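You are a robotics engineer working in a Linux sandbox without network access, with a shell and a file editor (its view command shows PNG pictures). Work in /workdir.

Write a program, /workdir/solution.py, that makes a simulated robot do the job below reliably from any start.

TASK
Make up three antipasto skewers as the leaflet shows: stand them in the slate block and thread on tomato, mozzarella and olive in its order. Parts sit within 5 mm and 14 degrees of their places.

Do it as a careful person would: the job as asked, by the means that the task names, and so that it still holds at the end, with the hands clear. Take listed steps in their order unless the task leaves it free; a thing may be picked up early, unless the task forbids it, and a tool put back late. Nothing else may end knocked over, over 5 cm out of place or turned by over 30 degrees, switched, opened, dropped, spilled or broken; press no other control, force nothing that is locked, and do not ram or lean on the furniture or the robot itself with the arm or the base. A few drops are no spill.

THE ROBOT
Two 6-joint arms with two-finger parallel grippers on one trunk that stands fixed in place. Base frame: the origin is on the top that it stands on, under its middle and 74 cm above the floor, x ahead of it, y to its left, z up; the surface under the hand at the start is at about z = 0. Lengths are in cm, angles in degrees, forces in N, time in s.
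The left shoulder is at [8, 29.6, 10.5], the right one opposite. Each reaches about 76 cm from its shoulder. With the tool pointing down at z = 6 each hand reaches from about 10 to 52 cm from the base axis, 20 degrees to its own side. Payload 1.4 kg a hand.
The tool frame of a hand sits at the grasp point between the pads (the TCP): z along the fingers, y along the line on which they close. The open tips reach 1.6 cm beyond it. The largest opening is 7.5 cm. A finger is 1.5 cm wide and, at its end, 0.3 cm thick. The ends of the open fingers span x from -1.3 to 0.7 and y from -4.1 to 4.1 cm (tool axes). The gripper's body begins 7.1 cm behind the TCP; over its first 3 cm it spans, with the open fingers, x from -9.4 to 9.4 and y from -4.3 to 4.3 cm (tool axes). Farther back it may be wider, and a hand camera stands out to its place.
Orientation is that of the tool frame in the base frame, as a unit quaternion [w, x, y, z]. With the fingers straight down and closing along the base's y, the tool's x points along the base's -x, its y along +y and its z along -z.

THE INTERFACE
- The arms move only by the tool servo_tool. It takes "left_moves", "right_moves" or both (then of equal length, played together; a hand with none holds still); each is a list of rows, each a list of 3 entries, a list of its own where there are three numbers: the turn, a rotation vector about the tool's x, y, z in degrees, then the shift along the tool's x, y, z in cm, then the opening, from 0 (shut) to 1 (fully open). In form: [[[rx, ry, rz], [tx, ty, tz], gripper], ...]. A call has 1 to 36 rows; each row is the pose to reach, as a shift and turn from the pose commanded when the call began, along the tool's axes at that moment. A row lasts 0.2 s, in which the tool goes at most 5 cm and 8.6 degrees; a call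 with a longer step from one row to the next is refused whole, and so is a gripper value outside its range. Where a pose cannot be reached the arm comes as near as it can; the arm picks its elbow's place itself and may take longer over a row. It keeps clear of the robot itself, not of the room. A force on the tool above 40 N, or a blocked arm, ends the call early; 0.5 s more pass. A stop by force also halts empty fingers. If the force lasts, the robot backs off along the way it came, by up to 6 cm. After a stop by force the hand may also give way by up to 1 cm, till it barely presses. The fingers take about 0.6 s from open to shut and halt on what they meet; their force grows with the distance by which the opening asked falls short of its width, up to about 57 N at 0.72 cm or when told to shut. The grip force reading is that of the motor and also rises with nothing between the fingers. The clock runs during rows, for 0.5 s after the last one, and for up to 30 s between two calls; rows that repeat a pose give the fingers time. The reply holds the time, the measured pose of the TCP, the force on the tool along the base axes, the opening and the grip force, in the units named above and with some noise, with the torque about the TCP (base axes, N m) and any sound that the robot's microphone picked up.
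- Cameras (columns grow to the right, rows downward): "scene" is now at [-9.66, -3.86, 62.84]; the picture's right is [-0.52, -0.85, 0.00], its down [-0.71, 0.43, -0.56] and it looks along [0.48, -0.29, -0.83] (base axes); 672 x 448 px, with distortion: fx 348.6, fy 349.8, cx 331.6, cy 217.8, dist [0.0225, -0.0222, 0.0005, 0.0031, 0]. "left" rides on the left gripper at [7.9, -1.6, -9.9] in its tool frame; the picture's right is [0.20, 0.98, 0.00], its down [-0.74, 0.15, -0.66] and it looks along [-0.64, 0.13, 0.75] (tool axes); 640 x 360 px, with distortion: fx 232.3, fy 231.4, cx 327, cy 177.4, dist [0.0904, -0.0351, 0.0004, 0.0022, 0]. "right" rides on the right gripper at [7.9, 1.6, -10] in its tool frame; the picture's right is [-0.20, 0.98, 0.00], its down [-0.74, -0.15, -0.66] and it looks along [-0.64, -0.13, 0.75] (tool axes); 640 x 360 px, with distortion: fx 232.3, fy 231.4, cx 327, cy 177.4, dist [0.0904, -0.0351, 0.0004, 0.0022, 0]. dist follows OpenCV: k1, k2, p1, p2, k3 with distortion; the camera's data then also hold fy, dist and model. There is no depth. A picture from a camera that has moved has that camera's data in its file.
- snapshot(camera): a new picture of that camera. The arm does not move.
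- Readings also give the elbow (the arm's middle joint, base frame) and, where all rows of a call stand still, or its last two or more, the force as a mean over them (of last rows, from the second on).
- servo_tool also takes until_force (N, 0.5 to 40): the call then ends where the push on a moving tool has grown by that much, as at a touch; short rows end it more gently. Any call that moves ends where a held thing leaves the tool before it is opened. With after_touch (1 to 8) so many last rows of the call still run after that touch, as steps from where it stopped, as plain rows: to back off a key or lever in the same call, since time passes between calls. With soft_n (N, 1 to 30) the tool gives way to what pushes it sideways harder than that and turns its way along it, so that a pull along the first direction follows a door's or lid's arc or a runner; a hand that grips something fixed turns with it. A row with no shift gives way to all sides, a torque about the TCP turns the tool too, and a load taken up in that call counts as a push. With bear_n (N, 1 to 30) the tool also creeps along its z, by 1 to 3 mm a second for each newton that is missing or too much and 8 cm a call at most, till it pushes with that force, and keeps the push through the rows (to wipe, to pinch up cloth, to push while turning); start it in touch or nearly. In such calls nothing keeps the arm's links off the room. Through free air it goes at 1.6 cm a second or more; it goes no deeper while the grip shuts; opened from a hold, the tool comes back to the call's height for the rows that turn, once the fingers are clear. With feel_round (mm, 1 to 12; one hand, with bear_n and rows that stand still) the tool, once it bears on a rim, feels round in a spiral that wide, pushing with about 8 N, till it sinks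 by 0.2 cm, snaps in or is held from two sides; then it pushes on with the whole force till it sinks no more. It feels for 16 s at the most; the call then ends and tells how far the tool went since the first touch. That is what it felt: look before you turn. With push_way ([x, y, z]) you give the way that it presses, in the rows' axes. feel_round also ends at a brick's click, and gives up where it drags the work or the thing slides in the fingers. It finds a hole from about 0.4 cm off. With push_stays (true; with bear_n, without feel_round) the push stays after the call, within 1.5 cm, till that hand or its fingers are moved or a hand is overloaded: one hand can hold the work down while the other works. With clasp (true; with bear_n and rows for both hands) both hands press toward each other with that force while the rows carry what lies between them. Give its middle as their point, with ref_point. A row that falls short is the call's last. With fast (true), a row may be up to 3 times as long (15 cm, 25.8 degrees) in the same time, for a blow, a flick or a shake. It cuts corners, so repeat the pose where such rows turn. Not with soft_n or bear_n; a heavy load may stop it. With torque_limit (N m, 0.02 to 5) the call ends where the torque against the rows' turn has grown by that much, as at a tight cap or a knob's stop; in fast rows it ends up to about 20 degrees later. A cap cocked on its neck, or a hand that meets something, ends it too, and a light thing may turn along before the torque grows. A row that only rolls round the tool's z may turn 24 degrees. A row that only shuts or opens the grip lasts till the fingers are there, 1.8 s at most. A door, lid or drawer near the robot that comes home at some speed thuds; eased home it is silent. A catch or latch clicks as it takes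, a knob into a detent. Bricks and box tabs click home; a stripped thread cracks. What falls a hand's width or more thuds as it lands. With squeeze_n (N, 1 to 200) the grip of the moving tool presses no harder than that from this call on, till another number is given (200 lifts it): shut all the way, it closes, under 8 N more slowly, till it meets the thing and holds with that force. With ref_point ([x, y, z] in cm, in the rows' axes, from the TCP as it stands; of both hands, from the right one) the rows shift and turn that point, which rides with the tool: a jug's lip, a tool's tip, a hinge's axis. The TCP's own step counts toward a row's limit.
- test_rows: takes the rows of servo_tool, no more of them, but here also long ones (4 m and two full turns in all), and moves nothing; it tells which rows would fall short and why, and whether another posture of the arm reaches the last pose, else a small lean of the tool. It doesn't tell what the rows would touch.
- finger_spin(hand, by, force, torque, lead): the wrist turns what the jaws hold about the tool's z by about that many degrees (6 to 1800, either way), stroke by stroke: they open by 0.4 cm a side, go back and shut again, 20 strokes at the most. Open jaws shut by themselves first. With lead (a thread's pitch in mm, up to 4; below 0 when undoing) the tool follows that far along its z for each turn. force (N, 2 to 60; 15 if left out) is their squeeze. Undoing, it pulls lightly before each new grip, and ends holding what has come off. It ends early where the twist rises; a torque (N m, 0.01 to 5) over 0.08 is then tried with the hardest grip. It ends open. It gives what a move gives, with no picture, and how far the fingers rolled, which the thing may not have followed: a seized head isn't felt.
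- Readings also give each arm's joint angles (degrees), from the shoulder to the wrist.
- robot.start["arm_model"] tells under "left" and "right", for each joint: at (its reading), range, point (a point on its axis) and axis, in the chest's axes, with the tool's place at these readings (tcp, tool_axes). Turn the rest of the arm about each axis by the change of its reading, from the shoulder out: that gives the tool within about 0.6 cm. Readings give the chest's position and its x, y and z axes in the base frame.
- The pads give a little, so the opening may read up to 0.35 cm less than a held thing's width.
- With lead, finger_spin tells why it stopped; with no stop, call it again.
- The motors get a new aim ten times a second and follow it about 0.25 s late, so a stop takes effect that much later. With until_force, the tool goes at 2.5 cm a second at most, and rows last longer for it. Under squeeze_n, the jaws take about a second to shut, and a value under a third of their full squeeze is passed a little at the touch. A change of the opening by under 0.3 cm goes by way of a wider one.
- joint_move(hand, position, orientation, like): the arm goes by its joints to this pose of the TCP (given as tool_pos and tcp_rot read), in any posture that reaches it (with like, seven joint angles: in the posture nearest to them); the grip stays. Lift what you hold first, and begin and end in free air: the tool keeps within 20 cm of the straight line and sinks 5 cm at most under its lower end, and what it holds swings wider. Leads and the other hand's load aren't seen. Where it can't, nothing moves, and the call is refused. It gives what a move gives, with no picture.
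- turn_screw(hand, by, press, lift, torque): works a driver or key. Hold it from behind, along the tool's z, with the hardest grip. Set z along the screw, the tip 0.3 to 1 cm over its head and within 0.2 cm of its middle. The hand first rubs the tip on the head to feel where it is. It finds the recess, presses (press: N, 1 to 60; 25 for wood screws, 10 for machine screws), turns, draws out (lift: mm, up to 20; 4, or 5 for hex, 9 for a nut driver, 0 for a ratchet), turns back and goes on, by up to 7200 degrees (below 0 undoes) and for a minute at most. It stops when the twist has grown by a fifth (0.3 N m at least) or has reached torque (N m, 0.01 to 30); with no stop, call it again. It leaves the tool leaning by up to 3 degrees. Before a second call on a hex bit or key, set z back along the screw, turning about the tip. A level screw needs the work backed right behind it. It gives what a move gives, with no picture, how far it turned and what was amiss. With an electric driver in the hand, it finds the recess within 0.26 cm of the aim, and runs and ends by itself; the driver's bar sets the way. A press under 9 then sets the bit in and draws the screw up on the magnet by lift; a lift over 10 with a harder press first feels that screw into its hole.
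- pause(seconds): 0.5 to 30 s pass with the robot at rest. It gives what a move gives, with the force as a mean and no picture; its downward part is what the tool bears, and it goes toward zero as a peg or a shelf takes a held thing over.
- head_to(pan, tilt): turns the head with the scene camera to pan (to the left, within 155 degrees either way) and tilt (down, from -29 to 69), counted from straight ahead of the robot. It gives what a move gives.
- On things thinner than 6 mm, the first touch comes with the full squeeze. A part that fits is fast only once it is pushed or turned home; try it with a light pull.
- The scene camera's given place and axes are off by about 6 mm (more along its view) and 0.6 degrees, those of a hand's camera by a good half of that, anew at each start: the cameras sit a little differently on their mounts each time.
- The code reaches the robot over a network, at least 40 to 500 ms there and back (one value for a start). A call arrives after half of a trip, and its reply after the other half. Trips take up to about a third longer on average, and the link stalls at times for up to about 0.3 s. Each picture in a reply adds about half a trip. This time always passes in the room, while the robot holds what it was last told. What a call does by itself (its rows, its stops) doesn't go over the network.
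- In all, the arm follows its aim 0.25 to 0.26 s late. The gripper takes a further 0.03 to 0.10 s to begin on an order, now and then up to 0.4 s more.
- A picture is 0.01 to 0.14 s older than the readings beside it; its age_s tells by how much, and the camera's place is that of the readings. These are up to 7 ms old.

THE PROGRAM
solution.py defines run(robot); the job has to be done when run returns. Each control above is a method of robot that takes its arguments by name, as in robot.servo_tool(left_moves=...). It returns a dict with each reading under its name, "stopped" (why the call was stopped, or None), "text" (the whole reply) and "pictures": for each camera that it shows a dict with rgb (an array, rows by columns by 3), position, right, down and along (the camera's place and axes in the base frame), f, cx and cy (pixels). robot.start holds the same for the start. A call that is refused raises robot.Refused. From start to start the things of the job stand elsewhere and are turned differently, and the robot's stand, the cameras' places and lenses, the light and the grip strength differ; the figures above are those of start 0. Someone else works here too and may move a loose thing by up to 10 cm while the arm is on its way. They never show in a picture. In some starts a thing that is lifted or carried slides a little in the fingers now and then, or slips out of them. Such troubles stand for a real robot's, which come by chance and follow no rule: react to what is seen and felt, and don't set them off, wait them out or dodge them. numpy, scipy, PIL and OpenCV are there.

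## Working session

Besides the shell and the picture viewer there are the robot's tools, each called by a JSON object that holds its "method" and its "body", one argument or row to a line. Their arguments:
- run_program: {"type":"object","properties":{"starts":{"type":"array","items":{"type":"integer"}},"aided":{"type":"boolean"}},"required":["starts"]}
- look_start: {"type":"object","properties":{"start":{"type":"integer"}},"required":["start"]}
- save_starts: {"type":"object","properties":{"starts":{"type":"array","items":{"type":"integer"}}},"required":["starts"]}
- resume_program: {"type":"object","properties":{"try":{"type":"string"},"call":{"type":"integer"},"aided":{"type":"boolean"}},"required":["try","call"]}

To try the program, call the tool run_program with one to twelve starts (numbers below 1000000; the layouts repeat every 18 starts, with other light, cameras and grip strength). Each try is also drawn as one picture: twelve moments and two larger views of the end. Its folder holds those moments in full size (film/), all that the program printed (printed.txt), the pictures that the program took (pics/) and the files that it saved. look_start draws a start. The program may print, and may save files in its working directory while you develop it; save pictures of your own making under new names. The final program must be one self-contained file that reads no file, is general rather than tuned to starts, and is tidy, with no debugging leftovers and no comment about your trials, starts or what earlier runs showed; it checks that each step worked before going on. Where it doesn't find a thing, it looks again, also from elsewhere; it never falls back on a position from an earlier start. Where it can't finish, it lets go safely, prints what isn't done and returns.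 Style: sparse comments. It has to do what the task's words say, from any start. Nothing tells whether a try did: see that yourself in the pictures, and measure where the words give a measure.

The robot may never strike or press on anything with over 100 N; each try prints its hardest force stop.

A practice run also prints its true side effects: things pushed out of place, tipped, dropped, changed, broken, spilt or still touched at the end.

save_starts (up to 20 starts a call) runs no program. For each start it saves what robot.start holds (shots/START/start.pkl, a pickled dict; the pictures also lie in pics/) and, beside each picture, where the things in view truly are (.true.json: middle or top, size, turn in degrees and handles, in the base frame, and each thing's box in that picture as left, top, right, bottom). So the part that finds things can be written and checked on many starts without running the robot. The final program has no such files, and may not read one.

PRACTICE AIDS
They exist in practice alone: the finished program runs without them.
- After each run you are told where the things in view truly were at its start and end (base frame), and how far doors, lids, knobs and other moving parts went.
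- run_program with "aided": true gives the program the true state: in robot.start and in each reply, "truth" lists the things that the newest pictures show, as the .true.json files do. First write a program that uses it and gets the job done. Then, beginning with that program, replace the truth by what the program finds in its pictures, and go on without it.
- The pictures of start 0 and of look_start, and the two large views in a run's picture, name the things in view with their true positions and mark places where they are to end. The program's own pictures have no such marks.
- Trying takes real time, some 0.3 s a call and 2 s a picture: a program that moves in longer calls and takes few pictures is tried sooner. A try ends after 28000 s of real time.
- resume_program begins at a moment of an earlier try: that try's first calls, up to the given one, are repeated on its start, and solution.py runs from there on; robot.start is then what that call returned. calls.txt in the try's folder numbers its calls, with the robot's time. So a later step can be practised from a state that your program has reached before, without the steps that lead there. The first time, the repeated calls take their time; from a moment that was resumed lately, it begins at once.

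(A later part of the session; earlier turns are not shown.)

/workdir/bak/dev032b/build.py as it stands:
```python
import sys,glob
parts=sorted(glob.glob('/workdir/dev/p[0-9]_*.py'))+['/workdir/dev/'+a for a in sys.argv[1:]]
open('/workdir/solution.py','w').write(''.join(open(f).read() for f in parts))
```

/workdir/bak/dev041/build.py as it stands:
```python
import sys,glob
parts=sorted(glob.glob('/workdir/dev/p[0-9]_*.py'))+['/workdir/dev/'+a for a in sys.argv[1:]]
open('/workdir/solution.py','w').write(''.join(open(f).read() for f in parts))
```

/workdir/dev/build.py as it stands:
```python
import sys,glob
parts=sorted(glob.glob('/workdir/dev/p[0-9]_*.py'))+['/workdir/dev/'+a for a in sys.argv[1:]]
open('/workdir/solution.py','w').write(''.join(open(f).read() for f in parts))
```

```bash
cd /workdir && cat dev/p7_job.py
```

```text
# ---------------------------------------------------------------- the job

FOLDED = np.array([-32.0, 92.0, 80.0])
YAWS = np.arange(-100, 101, 10.0)
PITCHES = np.arange(-45, 56, 5.0)
# Where a thing is to sit in the tool frame, and how far up a skewer is held.
PAD = np.array([-0.1, 0.0, 0.85])
SKEWER_HOLD = 8.6
PIN_TIP = SLATE_FLOOR + SKEWER_LENGTH
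# Places in the hand camera's picture, right and down, at which a thing may be looked at, and what each costs.
SPOTS = np.array([[0, -0.33, 0], [0, -0.55, 0.2], [0, -0.1, 0.25], [-0.55, -0.4, 0.45], [0.55, -0.4, 0.45]])
# Offsets at which one try after the other seeks a hole or a pin.
PROBES = np.array([[0, 0, 0]] * 2 + list(about(2, np.arange(6) * 137.5)[:, :, 0]))


def opening_for(kind):
    return 3.0 if kind == "skewer" else 2 * SHAPES[kind][0] + 1.7


def lean_of(axis):
    """The pitch at which the tool holds this axis of its own frame upright."""
    return wrap(np.degrees(np.arctan2(-axis[..., 0], -axis[..., 2])), 180)


def resting(kind, axis):
    """The way a piece rests whose bore is about along this axis."""
    if abs(axis[2]) > 0.87:
        return UP
    return unit(axis * [1, 1, 0]) if kind == "olive" or abs(axis[2]) < 0.25 else axis


class Seat:
    """Where a piece is to come to rest, in or above a hole of the slate or the holder."""

    def __init__(self, table, kind, block, x, z):
        self.table, self.kind, self.block, self.spot = table, kind, block, [x, 0, z]

    def piece(self):
        return Piece(self.kind, self.table.pose(self.block)(self.spot), on=self.block)

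    def at(self, height):
        return np.r_[self.piece().point[:2], height]

    def release_height(self):
        """As low as food can be taken before the pin comes near the palm."""
        return max(self.spot[2] + 0.3, PIN_TIP - 6.0)


def free_holes(table, block):
    holes, floor = (SLATE_HOLES, SLATE_FLOOR) if block == "slate" else (HOLDER_HOLES, HOLDER_FLOOR)
    seats = [Seat(table, "skewer", block, x, floor) for x in holes]
    return [s for s in seats if all(norm(p.point - s.piece().point) > 2.5 for p in table.pieces)]


def recipe(table):
    seats = [Seat(table, "skewer", "slate", x, SLATE_FLOOR) for x in SLATE_HOLES]
    tops = dict.fromkeys(SLATE_HOLES, SLATE_FLOOR + HANDLE_LENGTH)
    for layer in LAYERS:
        for x, kind in zip(SLATE_HOLES, layer):
            seats.append(Seat(table, kind, "slate", x, tops[x] + SHAPES[kind][2]))
            tops[x] += 2 * SHAPES[kind][2]
    return seats


class Job:
    def __init__(self, robot):
        self.robot = robot
        self.troubles = Setback, robot.Refused, ValueError, cv2.error
        self.arms = [Arm(robot, side) for side in ("left", "right")]
        self.table = Table()
        self.arm = self.mover = self.eye = self.held = None
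        self.head_error = Pose.flat(0, 0, 0)
        self.cleared = []

    # ---- looking

    def head_view(self, pan):
        self.robot.head_to(pan=float(pan), tilt=54)
        view = View(self.robot.snapshot(camera="scene")["pictures"]["scene"])
        post = [(np.zeros(3), 3 * UP, 6.5), (np.zeros(3), np.array([-9.0, 0, 40]), 3.0)]
        view = view.without([rod for arm in self.arms for rod in arm.rods()] + post, [arm.plate() for arm in self.arms])
        return self.anchored(view.at(self.head_error @ view.pose))

    def anchored(self, view):
        """A head view moved so that it shows the slate at its known place, if it shows it well."""
        table = self.table
        if "slate" in table.plans:
            fit = refine_plan(view.without([rod for p in table.pieces for rod in p.rods()]), "slate", table.plans["slate"], 1.5)
            note("    anchor", fit.count, fit.seen, fit.x - table.plans["slate"])
            if fit.count > 70 and fit.share > 0.7:
                view.pose, view.weight = table.pose("slate") @ Pose.flat(*fit.x).inv() @ view.pose, 1.0
        return view

    def find(self, name, views):
        table = self.table
        views = [v.without(hulls=[table.hull("leaflet")] if "leaflet" in table.plans else []) for v in views]
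        if name == "leaflet":
            plan, score = find_leaflet(views)
        else:
            near = norm(GRID - table.plans["slate"][:2]) < 42 if name != "slate" else norm(GRID) < 70
            plan, score = find_block(views, BLOCKS[name], COLOURS[name], near)
        fit, _ = max(((refine_plan(v, name, plan, 1.5), v.weight) for v in views), key=lambda f: f[0].merit * f[1])
        note("find", name, plan, round(score, 2), fit.x, round(fit.share, 2), fit.count)
        if score > 0.45 and fit.share > 0.45:
            table.plans[name] = fit.x

    def swing_aside(self, by, pan=0):
        """Turns the folded working arm, so that the head sees what it hid."""
        arm = self.arm
        toward = heading(self.table.pose("slate").p - arm.base)
        self.mover.swing(np.r_[toward + by * -np.sign(arm.base[1]), FOLDED, 0, 0])
        return self.head_view(heading(self.table.pose("slate").p + [10, 0, 0]) + pan)

    def survey(self):
        table = self.table
        self.find("leaflet", [self.head_view(pan) for pan in (-50, 0, 50)])
        for arm, other in itertools.permutations(self.arms):
            mover = Mover(arm, other, table)
            mover.escape()
            mover.swing(np.r_[arm.q[0], FOLDED, arm.q[4:]])
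        views = [self.head_view(pan) for pan in (50, 0, -50)]
        table.plans.clear()
        for name in ("leaflet", "slate"):
            self.find(name, views)
        if "slate" not in table.plans:
            raise Setback("the slate block was not found")
        self.arm, other = sorted(self.arms, key=lambda arm: norm(table.pose("slate").p - arm.base))
        self.mover = Mover(self.arm, other, table)
        views = [self.anchored(view) for view in views] + [self.swing_aside(by) for by in (50, -50)]
        for name in ("leaflet", "holder", "board"):
            table.plans.pop(name, None)
            self.find(name, views)
        if "holder" not in table.plans:
            raise Setback("the skewers were not found")
        table.pieces = [seat.piece() for seat in free_holes(table, "holder")]
        for view in views:
            table.take_stock(view, 125)
        self.eye = Eye(self.arm, table)

    def look(self, stock=False):
        view = self.eye.look(self.held)
        if stock:
            table = self.table
            if "board" in table.plans:
                clear = view.without([rod for p in table.pieces for rod in p.rods()])
                fit = refine_plan(clear, "board", table.plans["board"], 0.7)
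                if fit.count > 55 and fit.share > 0.72:
                    table.plans["board"] = fit.x
            table.take_stock(view.without(self.in_hand().rods()) if self.held else view, 45)
            audit(table)
        return view

    def view_from(self, point, distance, side, slant, stock=True):
        """Brings the hand camera before a point, to look at it from as nearly this side and slant as it can."""
        arm = self.arm
        out = heading(point - arm.base)
        yaws, pitches, spots = grid(np.arange(-180, 180, 12.0), np.arange(-30, 56, 5.0), range(len(SPOTS)))
        R, rays = attitude(out + yaws, pitches), unit(np.c_[SPOTS[spots, :2], np.ones(len(spots))])
        places = point - np.einsum("nij,nj->ni", R, arm.mount(distance * rays))
        sights = np.einsum("nij,nj->ni", R, rays @ arm.mount.R.T)
        q = arm.solve(places, R)
        able = arm.allows(q)
        R, places, q = R[able], places[able], q[able]
        worth = -(angle(sights, attitude(out + side, slant)[:, 2]) / 50 + SPOTS[spots, 2] + np.abs(yaws - side) / 400)[able]
        if able.any():
            room = self.mover.room(q)
            worth += np.minimum(room, 2) - 9 * (room < 1) + np.clip(self.mover.sight_room(q, point) - 1.2, -3, 0)
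        k = self.mover.choose(R, worth, places) if able.any() else None
        if k is None:
            raise Setback("there is no room to look")
        self.mover.travel(q[k])
        return self.look(stock)

    def calibrate(self):
        table = self.table
        first = table.pose("slate")
        slate, holder = first.p, table.pose("holder").p
        views = [(slate, 34, 0, 37), (slate, 29, -55, 37), (slate, 29, 55, 37), ((slate + holder) / 2, 31, 0, 52)]
        good = 0
        for view in views + [(slate, 38, side, 47) for side in (30, -30, 70, -70)]:
            with contextlib.suppress(Setback):
                good += good < 4 and self.view_from(*view, stock=False).sighted["slate"] is True
        if good < 2:
            raise Setback("the hand camera could not make out the slate")
        self.head_error = table.pose("slate") @ first.inv()
        table.shift(self.head_error)
        audit(table)

    def examine(self, piece):
        """Finds how a piece's bore runs, by its dark mouth or by a lying olive's outline. Tells whether it did."""
        misses = 0
        for side, slant in ((0, 30), (75, 45), (-75, 45), (40, 55), (-40, 55), (0, 57)):
            view = self.view_from(piece.point, 21, side, slant)
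            if piece.view is not view and self.track(view, piece, 0.6) is None:
                misses += 1
                if misses == 2 or piece not in self.table.pieces:
                    raise self.lost(piece)
                continue
            shown = piece.latest if piece.view is view else piece
            axis, dark = find_bore(self.table.unhidden(view, piece), shown)
            note("examine", piece.kind, piece.view is view, piece.point, axis, round(dark, 2), shown.axis, true_near(piece.kind, piece.point))
            keep("examine", view, kind=piece.kind, point=shown.point, axis=axis if dark > 0.75 else shown.axis)
            lying = piece.view is view and abs(shown.axis[2]) < 0.5
            if dark > 0.75 or lying:
                piece.axis = resting(piece.kind, shown.axis if lying and (dark < 0.75 or abs(axis[2]) < 0.87) else axis)
                return True
        return False

    def lost(self, piece):
        if piece.on is None and piece in self.table.pieces:
            self.table.forget(piece)
        return Setback(f"the {piece.kind} is no longer where it was")

    def track(self, view, piece, spread, rise=0.0):
        """Follows a piece in a close view. Gives how much too high it seems, as the arm may be off here,
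        or None if it is gone."""
        kind, fresh = piece.kind, piece.view is view
        if kind == "skewer":
            rest = piece.point[2]
            new, fit = piece.fitted(view, [spread, spread, 0.01])
        else:
            view = self.table.unhidden(view, piece)
            rest = self.table.level(piece.point) + half_height(kind, piece.axis)
            guess = np.r_[piece.point[:2], rest + rise]
            if fresh:
                sight = unit(piece.latest.point - view.pose.p)
                guess = view.pose.p + sight * (sight @ (guess - view.pose.p))
            lying = kind == "olive" and abs(piece.axis[2]) < 0.5
            new, fit = Piece(kind, guess, piece.axis).fitted(view, spread, [0.01, 0.01, 10 if lying else 0.01],
                                                             depth=0.3, blur=0.6, shaded=not lying)
        coloured = kind == "skewer" or view.share(new.pixels(view, 0.6), kind) > 0.4
        note("track", piece.kind, fit.count, fit.seen, coloured, new.point - piece.point, new.point, angle(new.axis, piece.axis).round(), true_near(piece.kind, piece.point))
        keep("track", view, kind=piece.kind, point=new.point, axis=new.axis, on=piece.on)
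        if piece not in self.table.pieces or fit.seen >= 12 and (fit.share < 0.5 or not coloured):
            return None
        if fit.count < 12:
            return rise
        piece.point, piece.axis = np.r_[new.point[:2], rest], new.axis
        return np.clip(new.point[2] - rest, -0.35, 0.8)

    def is_there(self, view, piece, within):
        """Whether the view shows a piece at its place, and a skewer down in its hole."""
        if piece.kind == "skewer":
            starts = [Piece(piece.kind, piece.along(z), on=piece.on) for z in np.arange(0, 2.2, 0.35)]
            new, fit = max((s.fitted(view, 0.12, slide=0.2, reaches=(5, 3, 2, 2)) for s in starts), key=lambda f: f[1].share)
        else:
            new, fit = piece.fitted(view, 0.15, reaches=(5, 3, 2, 2), shaded=True)
        coloured = view.share(piece.pixels(view, 0.5), piece.kind) > 0.5
        note("there", piece.kind, fit.count, round(fit.share, 2), coloured, new.point - piece.point, true_near(piece.kind, piece.point))
        keep("there", view, kind=piece.kind, point=new.point, axis=new.axis, on=piece.on)
        return coloured and fit.count >= 8 and fit.share > 0.65 and norm(new.point - piece.point) < within

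    # ---- planning grasps

    def rooms(self, points, R, width, skip, back=(0,), up=(), slack=0):
        """The least room of tool poses, also when drawn back along the fingers or lifted."""
        spots = [points - b * R[..., 2] + 0.3 * UP for b in back] + [points + u * UP for u in up]
        return np.min([self.mover.room(self.arm.solve(p, R), width, skip, slack) for p in spots], 0)

    def grasp_point(self, piece):
        return piece.along(SKEWER_HOLD if piece.kind == "skewer" else 0.0)

    def grasp_room(self, piece, R, slack=0):
        """The room for the open fingers on their way in, and for the closing ones on their way up."""
        places, width = self.grasp_point(piece) - R @ PAD, opening_for(piece.kind)
        lift = (2.5, 5.5) if piece.kind == "skewer" else (2.5,)
        return np.minimum(self.rooms(places, R, width, [piece], (0, 1.5, 3.5, 7), (), slack),
                          self.rooms(places, R, width - 2.8, [piece], (0,), lift, slack))

    def square_grasps(self, piece):
        """Attitudes in which the fingers close level and across a piece's bore."""
        out = heading(piece.point - self.arm.base)
        yaws = out + YAWS if abs(piece.axis[2]) > 0.87 else heading(piece.axis) + np.array([0.0, 180])
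        return attitude(*grid(yaws, PITCHES))

    def odd_grasps(self, piece):
        """Attitudes of any kind in which the arm reaches a piece."""
        yaws, pitches, rolls = self.mover.random.uniform([-180, -45, -20], [180, 58, 20], (100000, 3)).T
        R = attitude(yaws, pitches) @ about(2, rolls)
        return R[self.arm.allows(self.arm.solve(self.grasp_point(piece) - R @ PAD, R))][:2500]

    def rated(self, piece, R):
        """Room, lean and worth of grasps, which is less with the wrist turned or the arm stretched."""
        q, room = self.arm.solve(self.grasp_point(piece) - R @ PAD, R), self.grasp_room(piece, R)
        worth = np.minimum(room, 1.2) - np.abs(q[:, 5]) / 250 + np.minimum(q[:, 2] - 36, 0) / 30
        for tried in piece.tried:
            worth -= 0.6 * np.exp(-(Rotation.from_matrix(R @ tried.T).magnitude() / 0.4) ** 2)
        return room, lean_of(piece.axis @ R), worth

    def deliveries(self, seat, lean):
        """Attitudes to bring a thing held with this lean to its seat, their worth, and the tool's
< truncated lines 294-401 >
...e("SLID", kind, fit.count, fit.seen, trial.count, trial.seen, other.point - seen.point, angle(other.axis, seen.axis).round())
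                new, fit, looks = other, trial, -1
        note("  regard", kind, round(fit.share, 2), fit.count, "moved", tool.R.T @ (new.point - seen.point), "depth", round(depth, 2), "at", tool.local(new.point), self.arm.width)
        keep("held", view, kind=kind, point=new.point, axis=new.axis, tool=(tool.p, tool.R))
        if fit.share > 0.55 * shown:
            self.hold(new.seen_from(tool))
            self.held.looks = looks + 1
        return view

    def slid(self, view, seen):
        """The best fit of the held thing from other places between the pads."""
        tool = self.arm.tool()
        if seen.kind == "skewer":
            starts = [Piece(seen.kind, tool(PAD) + M @ (seen.along(s) - tool(PAD)), M @ seen.axis)
                      for s in np.arange(-4, 2.1, 0.6) for M in (turn(a * tool.R[:, 1]) for a in range(-16, 17, 4))]
        else:
            starts = [Piece(seen.kind, tool(PAD + [x, 0, z]), seen.axis)
                      for x, z in zip(*grid(np.linspace(-1.4, 1.4, 8), np.linspace(-1.2, 1.2, 7)))]
        fits = [start.fitted(view, 0.15, 1.5, 0.2, pivot=tool(PAD), reaches=(5, 3, 2, 2)) for start in starts]
        return max(fits, key=lambda f: f[1].merit - f[1].surprise)

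    def pick(self, piece, R):
        arm, kind = self.arm, piece.kind
        arm.opening, rise = opening_for(kind), 0.0
        piece.tried.append(R)
        self.mover.travel(arm.solve(self.grasp_point(piece) - R @ PAD - 7 * R[:, 2], R))
        for back, spread in ((2.5, 0.4), (0, 0.25)):
            before = heading(piece.axis)
            rise = self.track(self.look(stock=True), piece, spread, rise)
            if rise is None:
                raise self.lost(piece)
            if abs(piece.axis[2]) < 0.5:
                R = about(2, wrap(heading(piece.axis) - before, 180)) @ R
            if self.grasp_room(piece, R[None], slack=3)[0] < -0.3:
                raise Setback(f"something is in the way of the {kind}")
            goal = self.grasp_point(piece) + rise * UP - R @ PAD - back * R[:, 2]
            stopped = arm.straight(goal - arm.tool().p) if back else arm.settle(Pose(goal, R), within=0.12, tries=3)
            if stopped:
                raise Setback(f"the hand was stopped before the {kind}: {stopped}")
        arm.grip(0, squeeze_n=200 if kind == "skewer" else 10)
        self.hold(piece.seen_from(arm.tool().shifted(-rise * UP)))
        self.feel()
        self.table.pieces.remove(piece)
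        if kind != "skewer":
            self.cleared.append(np.r_[piece.point[:2], self.table.level(piece.point)])
            for gap in [(piece.point - p.point) * [1, 1, 0] for p in self.table.pieces if p.kind == "skewer"]:
                if norm(gap) < 3.4:
                    arm.straight(unit(gap) * (3.6 - norm(gap)) + 0.2 * UP, 0.5)
        arm.straight((5.5 if kind == "skewer" else 4) * UP, 0.8)
        self.regard(fresh=True)

    def align(self, R, seat, height, within, offset=0):
        """Settles the held thing, upright, at this height over its seat."""
        arm = self.arm
        for k in range(7):
            axis = R @ self.held.axis
            upright = swing(axis, UP * np.sign(axis[2])) @ R
            pose = Pose(seat.at(height) + offset - upright @ self.held.point, upright)
            if self.rooms(pose.p, pose.R, arm.width + 0.1, self.table.standing(seat.at(0)))[0] < 0.2:
                raise Setback(f"the {self.held.kind} sits badly in the hand")
            if norm(pose(self.held.point) - self.in_hand().point) > 2.5 or angle(upright[:, 2], arm.tool().R[:, 2]) > 6:
                self.mover.travel(arm.reach(pose.p + 2 * UP, pose.R))
            arm.settle(pose, self.held.point, within * 0.7)
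            view = self.regard()
            if view.sighted[seat.block] is False and k > 0:
                raise Setback(f"the {seat.block} does not show where it was")
            miss = self.in_hand().point - seat.at(height) - offset
            note("align", miss, true_offset(self.held.kind, self.in_hand(), seat.at(height), view))
            if view.sighted[seat.block] is not False and norm(miss[:2]) < within + 0.015 * k and abs(miss[2]) < 0.4:
                return
        raise Setback(f"the {self.held.kind} could not be lined up")

    def let_go(self, away):
        arm = self.arm
        arm.sync()
        arm.grip(opening_for(self.held.kind))
        self.hold(None)
        arm.straight(away)

    def put_down(self):
        arm = self.arm
        pose = self.parking()
        self.mover.travel(arm.solve(pose.p + 4 * UP, pose.R))
        self.look(stock=True)
        self.regard()
        arm.settle(pose.shifted(1.4 * UP), within=0.3, tries=1)
        self.feel()
        arm.straight(-1.7 * UP, 0.3, until_force=5)
        self.feel()
        piece = self.in_hand()
        piece.axis, piece.doubt, piece.sightings = resting(piece.kind, piece.axis), 1.0, 1
        self.let_go(5 * UP)
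        self.table.pieces.append(piece)

    def put_back(self):
        """Stands the held skewer in a free hole of the holder."""
        seat = max(free_holes(self.table, "holder"), key=lambda s: self.deliveries(s, lean_of(self.held.axis))[1].max())
        self.stand(seat)
        self.table.pieces.append(seat.piece())

    def stand(self, seat):
        arm, R, top = self.arm, self.delivery(seat), BLOCKS[seat.block][2]
        for offset in 0.15 * PROBES:
            self.align(R, seat, top + 0.55, 0.05, offset)
            stopped = arm.straight(-2.5 * UP, 0.3, until_force=7)
            self.feel()
            view = self.look()
            note("down", bool(stopped), self.in_hand().point - seat.piece().point)
            if self.is_there(view, seat.piece(), 0.8):
                return self.let_go(-7 * arm.tool().R[:, 2])
            self.touched(view, top)
        raise Setback("the skewer would not go into its hole")

    def touched(self, view, height):
        """Corrects the held thing's distance from the camera by a touch at a known height, and backs off."""
        seen, looks = self.in_hand(), self.held.looks
        sight = unit(seen.point - view.pose.p)
        if abs(height - seen.point[2]) < 0.7:
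            seen.point += sight * 0.8 * (seen.point[2] - height)
            note("touched", height, self.in_hand().point[2], seen.point - self.in_hand().point)
            self.hold(seen.seen_from(self.arm.tool()))
            self.held.looks = looks + 10
        self.arm.sync()
        self.arm.straight(2.5 * UP, 0.8)
        self.regard()

    def thread(self, seat):
        arm, kind, R = self.arm, seat.kind, self.delivery(seat)
        touch = PIN_TIP + SHAPES[kind][2]
        for _ in range(2):
            self.align(R, seat, touch + 0.7, 0.08)
            stopped = arm.straight(-2.8 * UP, 0.3, until_force=6)
            view = self.regard()
            note("onto", bool(stopped), self.in_hand().point[2] - touch, arm.force, true_near(kind, self.in_hand().point))
            if self.in_hand().point[2] < touch - 1.3:
                arm.sync()
                stopped = arm.straight((seat.release_height() - self.in_hand().point[2]) * UP, 0.5, until_force=6)
                note("lowered", bool(stopped), self.in_hand().point[2], arm.force)
                return self.let_go(-7 * arm.tool().R[:, 2])
            self.touched(view, touch)
        raise Setback(f"the {kind} would not go onto the pin")

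    def search(self, kind):
        """Looks for a kind of food with the head, and then with the hand round the slate."""
        table = self.table
        for by, pan in itertools.product((50, -50), (0, 45, -45)):
            if not table.loose(kind):
                table.take_stock(self.swing_aside(by, pan), 125)
        for x, y in itertools.product((0, -18, 18), (10, -10, 24, -24)):
            if not table.loose(kind):
                with contextlib.suppress(Setback):
                    self.view_from(table.pose("slate")([x, y, 1.5]), 30, 0, 30)

    def seek_skewer(self):
        """Looks for a dropped skewer that stands on its foot near a free hole, or again in the holder."""
        table = self.table
        for block, side in itertools.product(("slate", "holder"), (40, -40)):
            with contextlib.suppress(Setback):
                view = self.view_from(table.pose(block).p + 3 * UP, 25, side, 50, stock=False)
                for seat in free_holes(table, block):
                    standing = Piece("skewer", seat.at(BLOCKS[block][2]))
                    seen, fit = standing.fitted(table.unhidden(view, standing), [0.6, 0.6, 0.01], reaches=(9, 6, 4, 3, 2))
                    note("seek", block, seat.spot, fit.count, fit.seen, seen.point - standing.point)
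                    if fit.count > 30 and fit.share > 0.75 and view.share(seen.pixels(view, 0.5), "skewer") > 0.5:
                        return table.pieces.append(seen)
                    if block == "holder" and self.is_there(view, seat.piece(), 0.6):
                        return table.pieces.append(seat.piece())

    def merit(self, piece, seat):
        """How handy a piece is for a seat; one that is in the way on the slate goes first."""
        return (max(self.direct_grasps(piece, seat)[1].max(), -1) + 3 * (self.table.level(piece.point) == SLATE[2])
                - 2 * piece.failures - 3 * (piece.sightings == 0))

    def fetch(self, seat):
        """Takes up the handiest piece for a seat, after moving it if it lies badly."""
        kind = seat.kind
        for _ in range(4):
            if kind != "skewer":
                self.search(kind)
            if not self.table.loose(kind):
                raise Missing(f"no {kind} was found")
            piece = max(self.table.loose(kind), key=lambda p: self.merit(p, seat))
            piece.failures += 1
            known = kind == "skewer" or self.examine(piece)
            R = self.grasp(piece, *self.direct_grasps(piece, seat)) if known else None
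            if R is not None:
                return self.pick(piece, R)
            R = self.grasp(piece, *self.moving_grasps(piece))
            if R is None:
                raise Setback(f"there is no room to grasp the {kind}")
            self.pick(piece, R)
            self.put_down()
        raise Setback(f"the {kind} could not be taken well")

    def regroup(self, again):
        """After a setback: lifts the hand clear, looks things over and lets go of what it holds,
        though of a skewer only if it has failed with that again."""
        arm, table = self.arm, self.table
        arm.sync()
        with contextlib.suppress(Setback):
            if self.held:
                self.feel()
        if not self.held:
            arm.grip(max(arm.width + 1, 3.5))
        arm.straight(np.clip(22 - arm.tool().p[2], 1, 12) * UP)
        if not self.held:
            for by in (50, -50):
                table.take_stock(self.swing_aside(by), 125)
            audit(table)
        with contextlib.suppress(Setback):
            self.view_from(table.pose("slate").p, 34, 0, 37)
        if self.held:
            self.regard()
            if self.held.kind != "skewer":
                self.put_down()
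            elif again:
                self.put_back()
        elif sum(p.kind == "skewer" for p in table.pieces) < len(SLATE_HOLES):
            self.seek_skewer()

    def seated(self, seat):
        """Whether the piece has come to its seat, seen from here or else from other sides."""
        piece = seat.piece()
        self.table.pieces.append(piece)
        for side in (None, 0, 60, -60):
            with contextlib.suppress(Setback):
                middle = piece.along(2 * (piece.kind == "skewer"))
                if self.is_there(self.look() if side is None else self.view_from(middle, 24, side, 57, False), piece, 0.6):
                    return True
        self.table.pieces.remove(piece)
        return False

    def place(self, seat):
        offered, trouble = False, None
        for attempt in range(10):
            try:
                if trouble:
                    self.regroup(again=attempt % 2 == 0)
                if offered and not self.held and self.seated(seat):
                    note("PLACED after all", seat.kind, seat.spot)
                    return
                if not self.held:
                    self.fetch(seat)
                offered = True
                self.stand(seat) if seat.kind == "skewer" else self.thread(seat)
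                if self.seated(seat):
                    note("PLACED", seat.kind, seat.spot)
                    return
                raise Setback(f"the {seat.kind} did not stay in its place")
            except self.troubles as why:
                note("SETBACK", why, "" if isinstance(why, Setback) else traceback.format_exc())
                if isinstance(why, Missing) and isinstance(trouble, Missing):
                    raise
                trouble = why
        raise trouble

    def inspect(self):
        """The threaded pieces that no last look shows in their place."""
        unseen = [p for p in self.table.pieces if p.on == "slate" and p.kind != "skewer"]
        for side in (0, 50, -50, 90, -90):
            if unseen:
                with contextlib.suppress(Setback):
                    view = self.view_from(self.table.pose("slate").p + 8 * UP, 27, side, 62, stock=False)
                    for piece in list(unseen):
                        if self.table.unhidden(view, piece).share(piece.pixels(view, 0.6), piece.kind) > 0.5:
                            unseen.remove(piece)
                    note("inspect", len(unseen))
        return unseen

    def withdraw(self):
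        """Sets down what is held and folds the arm away."""
        for release in (self.put_back, self.put_down, lambda: self.let_go(5 * UP)):
            with contextlib.suppress(*self.troubles):
                if self.held and (self.held.kind == "skewer" or release != self.put_back):
                    release()
        for by in (-50, 50, 0):
            with contextlib.suppress(*self.troubles):
                self.swing_aside(by)
                return

    def run(self):
        seats = recipe(self.table)
        try:
            self.survey()
            self.calibrate()
            while seats:
                self.place(seats[0])
                del seats[0]
            unseen = self.inspect()
            if unseen:
                raise Setback("the last look did not show in place: " + ", ".join(p.kind for p in unseen))
            print("All three skewers are made up.")
            note("DONE")
        except self.troubles as why:
            print("Not done:", why)
            note("NOT DONE", why)
            for seat in seats:
                print(f"  still missing: {seat.kind} at hole {SLATE_HOLES.index(seat.spot[0]) + 1}")
        if self.mover:
            self.withdraw()
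```

```bash
cd /workdir && sed -n 285,405p dev/p7_job.py; cat tmp/sum.py; cat tmp/ed.py
```

```text
        """Room, lean and worth of grasps, which is less with the wrist turned or the arm stretched."""
        q, room = self.arm.solve(self.grasp_point(piece) - R @ PAD, R), self.grasp_room(piece, R)
        worth = np.minimum(room, 1.2) - np.abs(q[:, 5]) / 250 + np.minimum(q[:, 2] - 36, 0) / 30
        for tried in piece.tried:
            worth -= 0.6 * np.exp(-(Rotation.from_matrix(R @ tried.T).magnitude() / 0.4) ** 2)
        return room, lean_of(piece.axis @ R), worth

    def deliveries(self, seat, lean):
        """Attitudes to bring a thing held with this lean to its seat, their worth, and the tool's
        highest and lowest place there."""
        if seat.kind == "skewer":
            point = seat.piece().along(norm(self.held.point - PAD) if self.held else SKEWER_HOLD)
            up = (2.5, 5)
        else:
            point = seat.at(seat.release_height())
            up = PIN_TIP - point[2] + np.array([-2, 2, 4.5])
        R = attitude(heading(point - self.arm.base) + YAWS, np.full(len(YAWS), lean))
        low = point - R @ PAD
        room = self.rooms(low, R, opening_for(seat.kind), self.table.standing(point), (0, 3, 6), up)
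        return R, np.minimum(room, 1.5) - np.abs(YAWS) / 150 - 9 * (room < 0.6), low + up[-1] * UP, low

    def delivery(self, seat):
        R, *rest = self.deliveries(seat, lean_of(self.held.axis))
        k = self.mover.choose(R, *rest)
        if k is None:
            raise Setback(f"the {self.held.kind} sits badly in the hand")
        return R[k]

    def direct_grasps(self, piece, seat):
        """Attitudes to take a piece straight to its seat, and their worth."""
        R = self.square_grasps(piece)
        room, lean, worth = self.rated(piece, R)
        worth -= np.abs(lean - 18) / 50
        worth[(room < 0.5) | (lean < 4) | (lean > 41) | (abs(piece.axis[2]) < 0.87)] = -9
        for step in set(np.round(lean[worth > HOPELESS] / 5)):
            worth[np.round(lean / 5) == step] += min(self.deliveries(seat, 5 * step)[1].max(), 1.0)
        return R, worth

    def moving_grasps(self, piece):
        """Attitudes to move a piece, if possible so that it can be stood up, and their worth."""
        R = np.r_[self.square_grasps(piece), self.odd_grasps(piece)]
        room, lean, worth = self.rated(piece, R)
        skew = np.abs(R[..., 1] @ piece.axis)
        worth += np.where((lean > -58) & (lean < 61) & (skew < 0.26), 2 - np.abs(lean - 10) / 60, 0)
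        q = self.arm.solve(self.grasp_point(piece) - R @ PAD - 3 * R[..., 2], R)
        worth += 0.5 * np.clip(self.mover.sight_room(q, piece.point) - 0.8, -1, 0)
        return R, worth - np.abs(R[:, 2, 1]) - np.minimum(skew, 1 - skew) - 9 * (room < 0.1)

    def grasp(self, piece, R, worth):
        """The best of these attitudes that the robot agrees to, or None."""
        places = self.grasp_point(piece) - R @ PAD
        k = self.mover.choose(R, worth, places - 7 * R[..., 2], places)
        if k is not None:
            note("  grasp", piece.kind, piece.point, "lean", lean_of(piece.axis @ R[k]).round(), "pitch", lean_of(R[k][2]).round(), "yaw", wrap(heading(R[k][:, 1]) - 90 - heading(piece.point - self.arm.base)).round(), worth[k].round(2))
        return None if k is None else R[k]

    def parking(self):
        """A free spot and a tool pose to set the held thing down, standing if the hand can turn it so."""
        arm, table, held = self.arm, self.table, self.held
        spots = list(self.cleared)
        if "board" in table.plans:
            spots += list(table.pose("board")([[x, y, BOARD[2]] for x in (-6, 0, 6) for y in (-6, 0, 6)]))
        yaws, pitches = grid(YAWS[::2], PITCHES)
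        tilt = np.degrees(np.arccos(np.abs(attitude(yaws, pitches) @ held.axis)[:, 2]))
        yaws, pitches, tilt = (v[(tilt < 17) | (tilt > min(80, tilt.max() - 5))] for v in (yaws, pitches, tilt))
        options = []
        for spot in spots:
            R = attitude(heading(spot - arm.base) + yaws, pitches)
            places = spot + np.outer(half_height(held.kind, R @ held.axis), UP) - R @ held.point
            room = self.rooms(places, R, opening_for(held.kind), [], (0, 3, 7), (3,))
            free = min(norm(p.point - spot) for p in table.pieces)
            worth = (np.minimum(room, 1.2) - 12 * (room < 0.4) - 12 * (free < 4.5) + min(free, 8) / 10
                     + np.where(tilt < 17, 3 - tilt / 12, 0) - np.abs(yaws) / 250 - abs(norm(spot - arm.base) - 33) / 40)
            options.append((R, worth, places))
        R, worth, places = joined(options)
        k = self.mover.choose(R, worth, places + 4 * UP, places)
        if k is None:
            raise Setback(f"there is no room to put the {held.kind} down")
        note("parking", worth[k].round(2), places[k], R[k] @ held.axis, held.axis)
        return Pose(places[k], R[k])

    # ---- handling

    def hold(self, piece):
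        self.held = piece
        rods = piece.rods() if piece else []
        self.arm.load = np.array([[*p, r] for a, b, r in rods
                                  for p in np.linspace(a, b, 1 + int(norm(b - a)))]).reshape(-1, 4)

    def in_hand(self):
        return self.held.seen_from(self.arm.tool().inv())

    def feel(self):
        """Checks by the fingers' opening that the thing is still held."""
        kind = self.held.kind
        if self.arm.width < (0.07 if kind == "skewer" else 1.4 * SHAPES[kind][0]):
            self.hold(None)
            raise Setback(f"the {kind} is not in the hand")

    def regard(self, fresh=False):
        """Looks at the held thing and corrects where it sits in the hand."""
        self.feel()
        view = self.look()
        tool, seen, kind, looks = self.arm.tool(), self.in_hand(), self.held.kind, self.held.looks
        # Food stands out before the fingers, which hide only a part of its outline.
        whole, shown = (view, 1.0) if kind == "skewer" else (view.unmasked(), 0.8)
        if fresh:
            new, fit = seen.fitted(whole, 0.2, 1.5, 0.1, depth=0.2, pivot=tool(PAD))
        else:
            new, fit = seen.fitted(whole, 0.1, 0.5, 0.05, pivot=tool(PAD), reaches=(4, 3, 2, 2))
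        sight = unit(seen.point - view.pose.p)
        depth = (new.point - seen.point) @ sight
        new.point -= sight * depth * looks / (looks + 1)
        if fit.share < 0.8 * shown:
            other, trial = self.slid(whole, seen)
            if trial.merit > 1.4 * fit.merit and (kind != "skewer" or trial.share > 0.84):
                note("SLID", kind, fit.count, fit.seen, trial.count, trial.seen, other.point - seen.point, angle(other.axis, seen.axis).round())
                new, fit, looks = other, trial, -1
        note("  regard", kind, round(fit.share, 2), fit.count, "moved", tool.R.T @ (new.point - seen.point), "depth", round(depth, 2), "at", tool.local(new.point), self.arm.width)
        keep("held", view, kind=kind, point=new.point, axis=new.axis, tool=(tool.p, tool.R))
        if fit.share > 0.55 * shown:
import sys,glob,re
for d in sorted(glob.glob('/workdir/runs/%s_start*'%sys.argv[1]),key=lambda s:int(s.split('start')[1])):
    L=open(d+'/out.txt').read().split('\n')
    print('==',d.split('/')[-1],'placed',sum('PLACED' in l for l in L),[l for l in L if ' cpu ' in l], 'aligns',sum(' align ' in l for l in L))
    for i,l in enumerate(L):
        if re.search(r'SETBACK|after all|DROP|SLID|CALL|SOUND|touched|parking|Error|Setback:|PLACED.*False|MOVED|TURNED| test |NOT ',l): print('   ',l[:int(sys.argv[2]) if len(sys.argv)>2 else 170])
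class F:
    def __init__(s,p): s.p='/workdir/dev/'+p; s.s=open(s.p).read()
    def sub(s,a,b):
        assert s.s.count(a)==1,(a,s.s.count(a)); s.s=s.s.replace(a,b); return s
    def block(s,a,b,new):
        assert s.s.count(a)==1,(a,s.s.count(a))
        i=s.s.index(a); j=s.s.index(b,i+1) if b else len(s.s); s.s=s.s[:i]+new+s.s[j:]; return s
    def save(s): open(s.p,'w').write(s.s)
```

```bash
cd /workdir && python3 dev/build.py xbase.py && python3 -m py_compile solution.py
```

```text
(no output)
```

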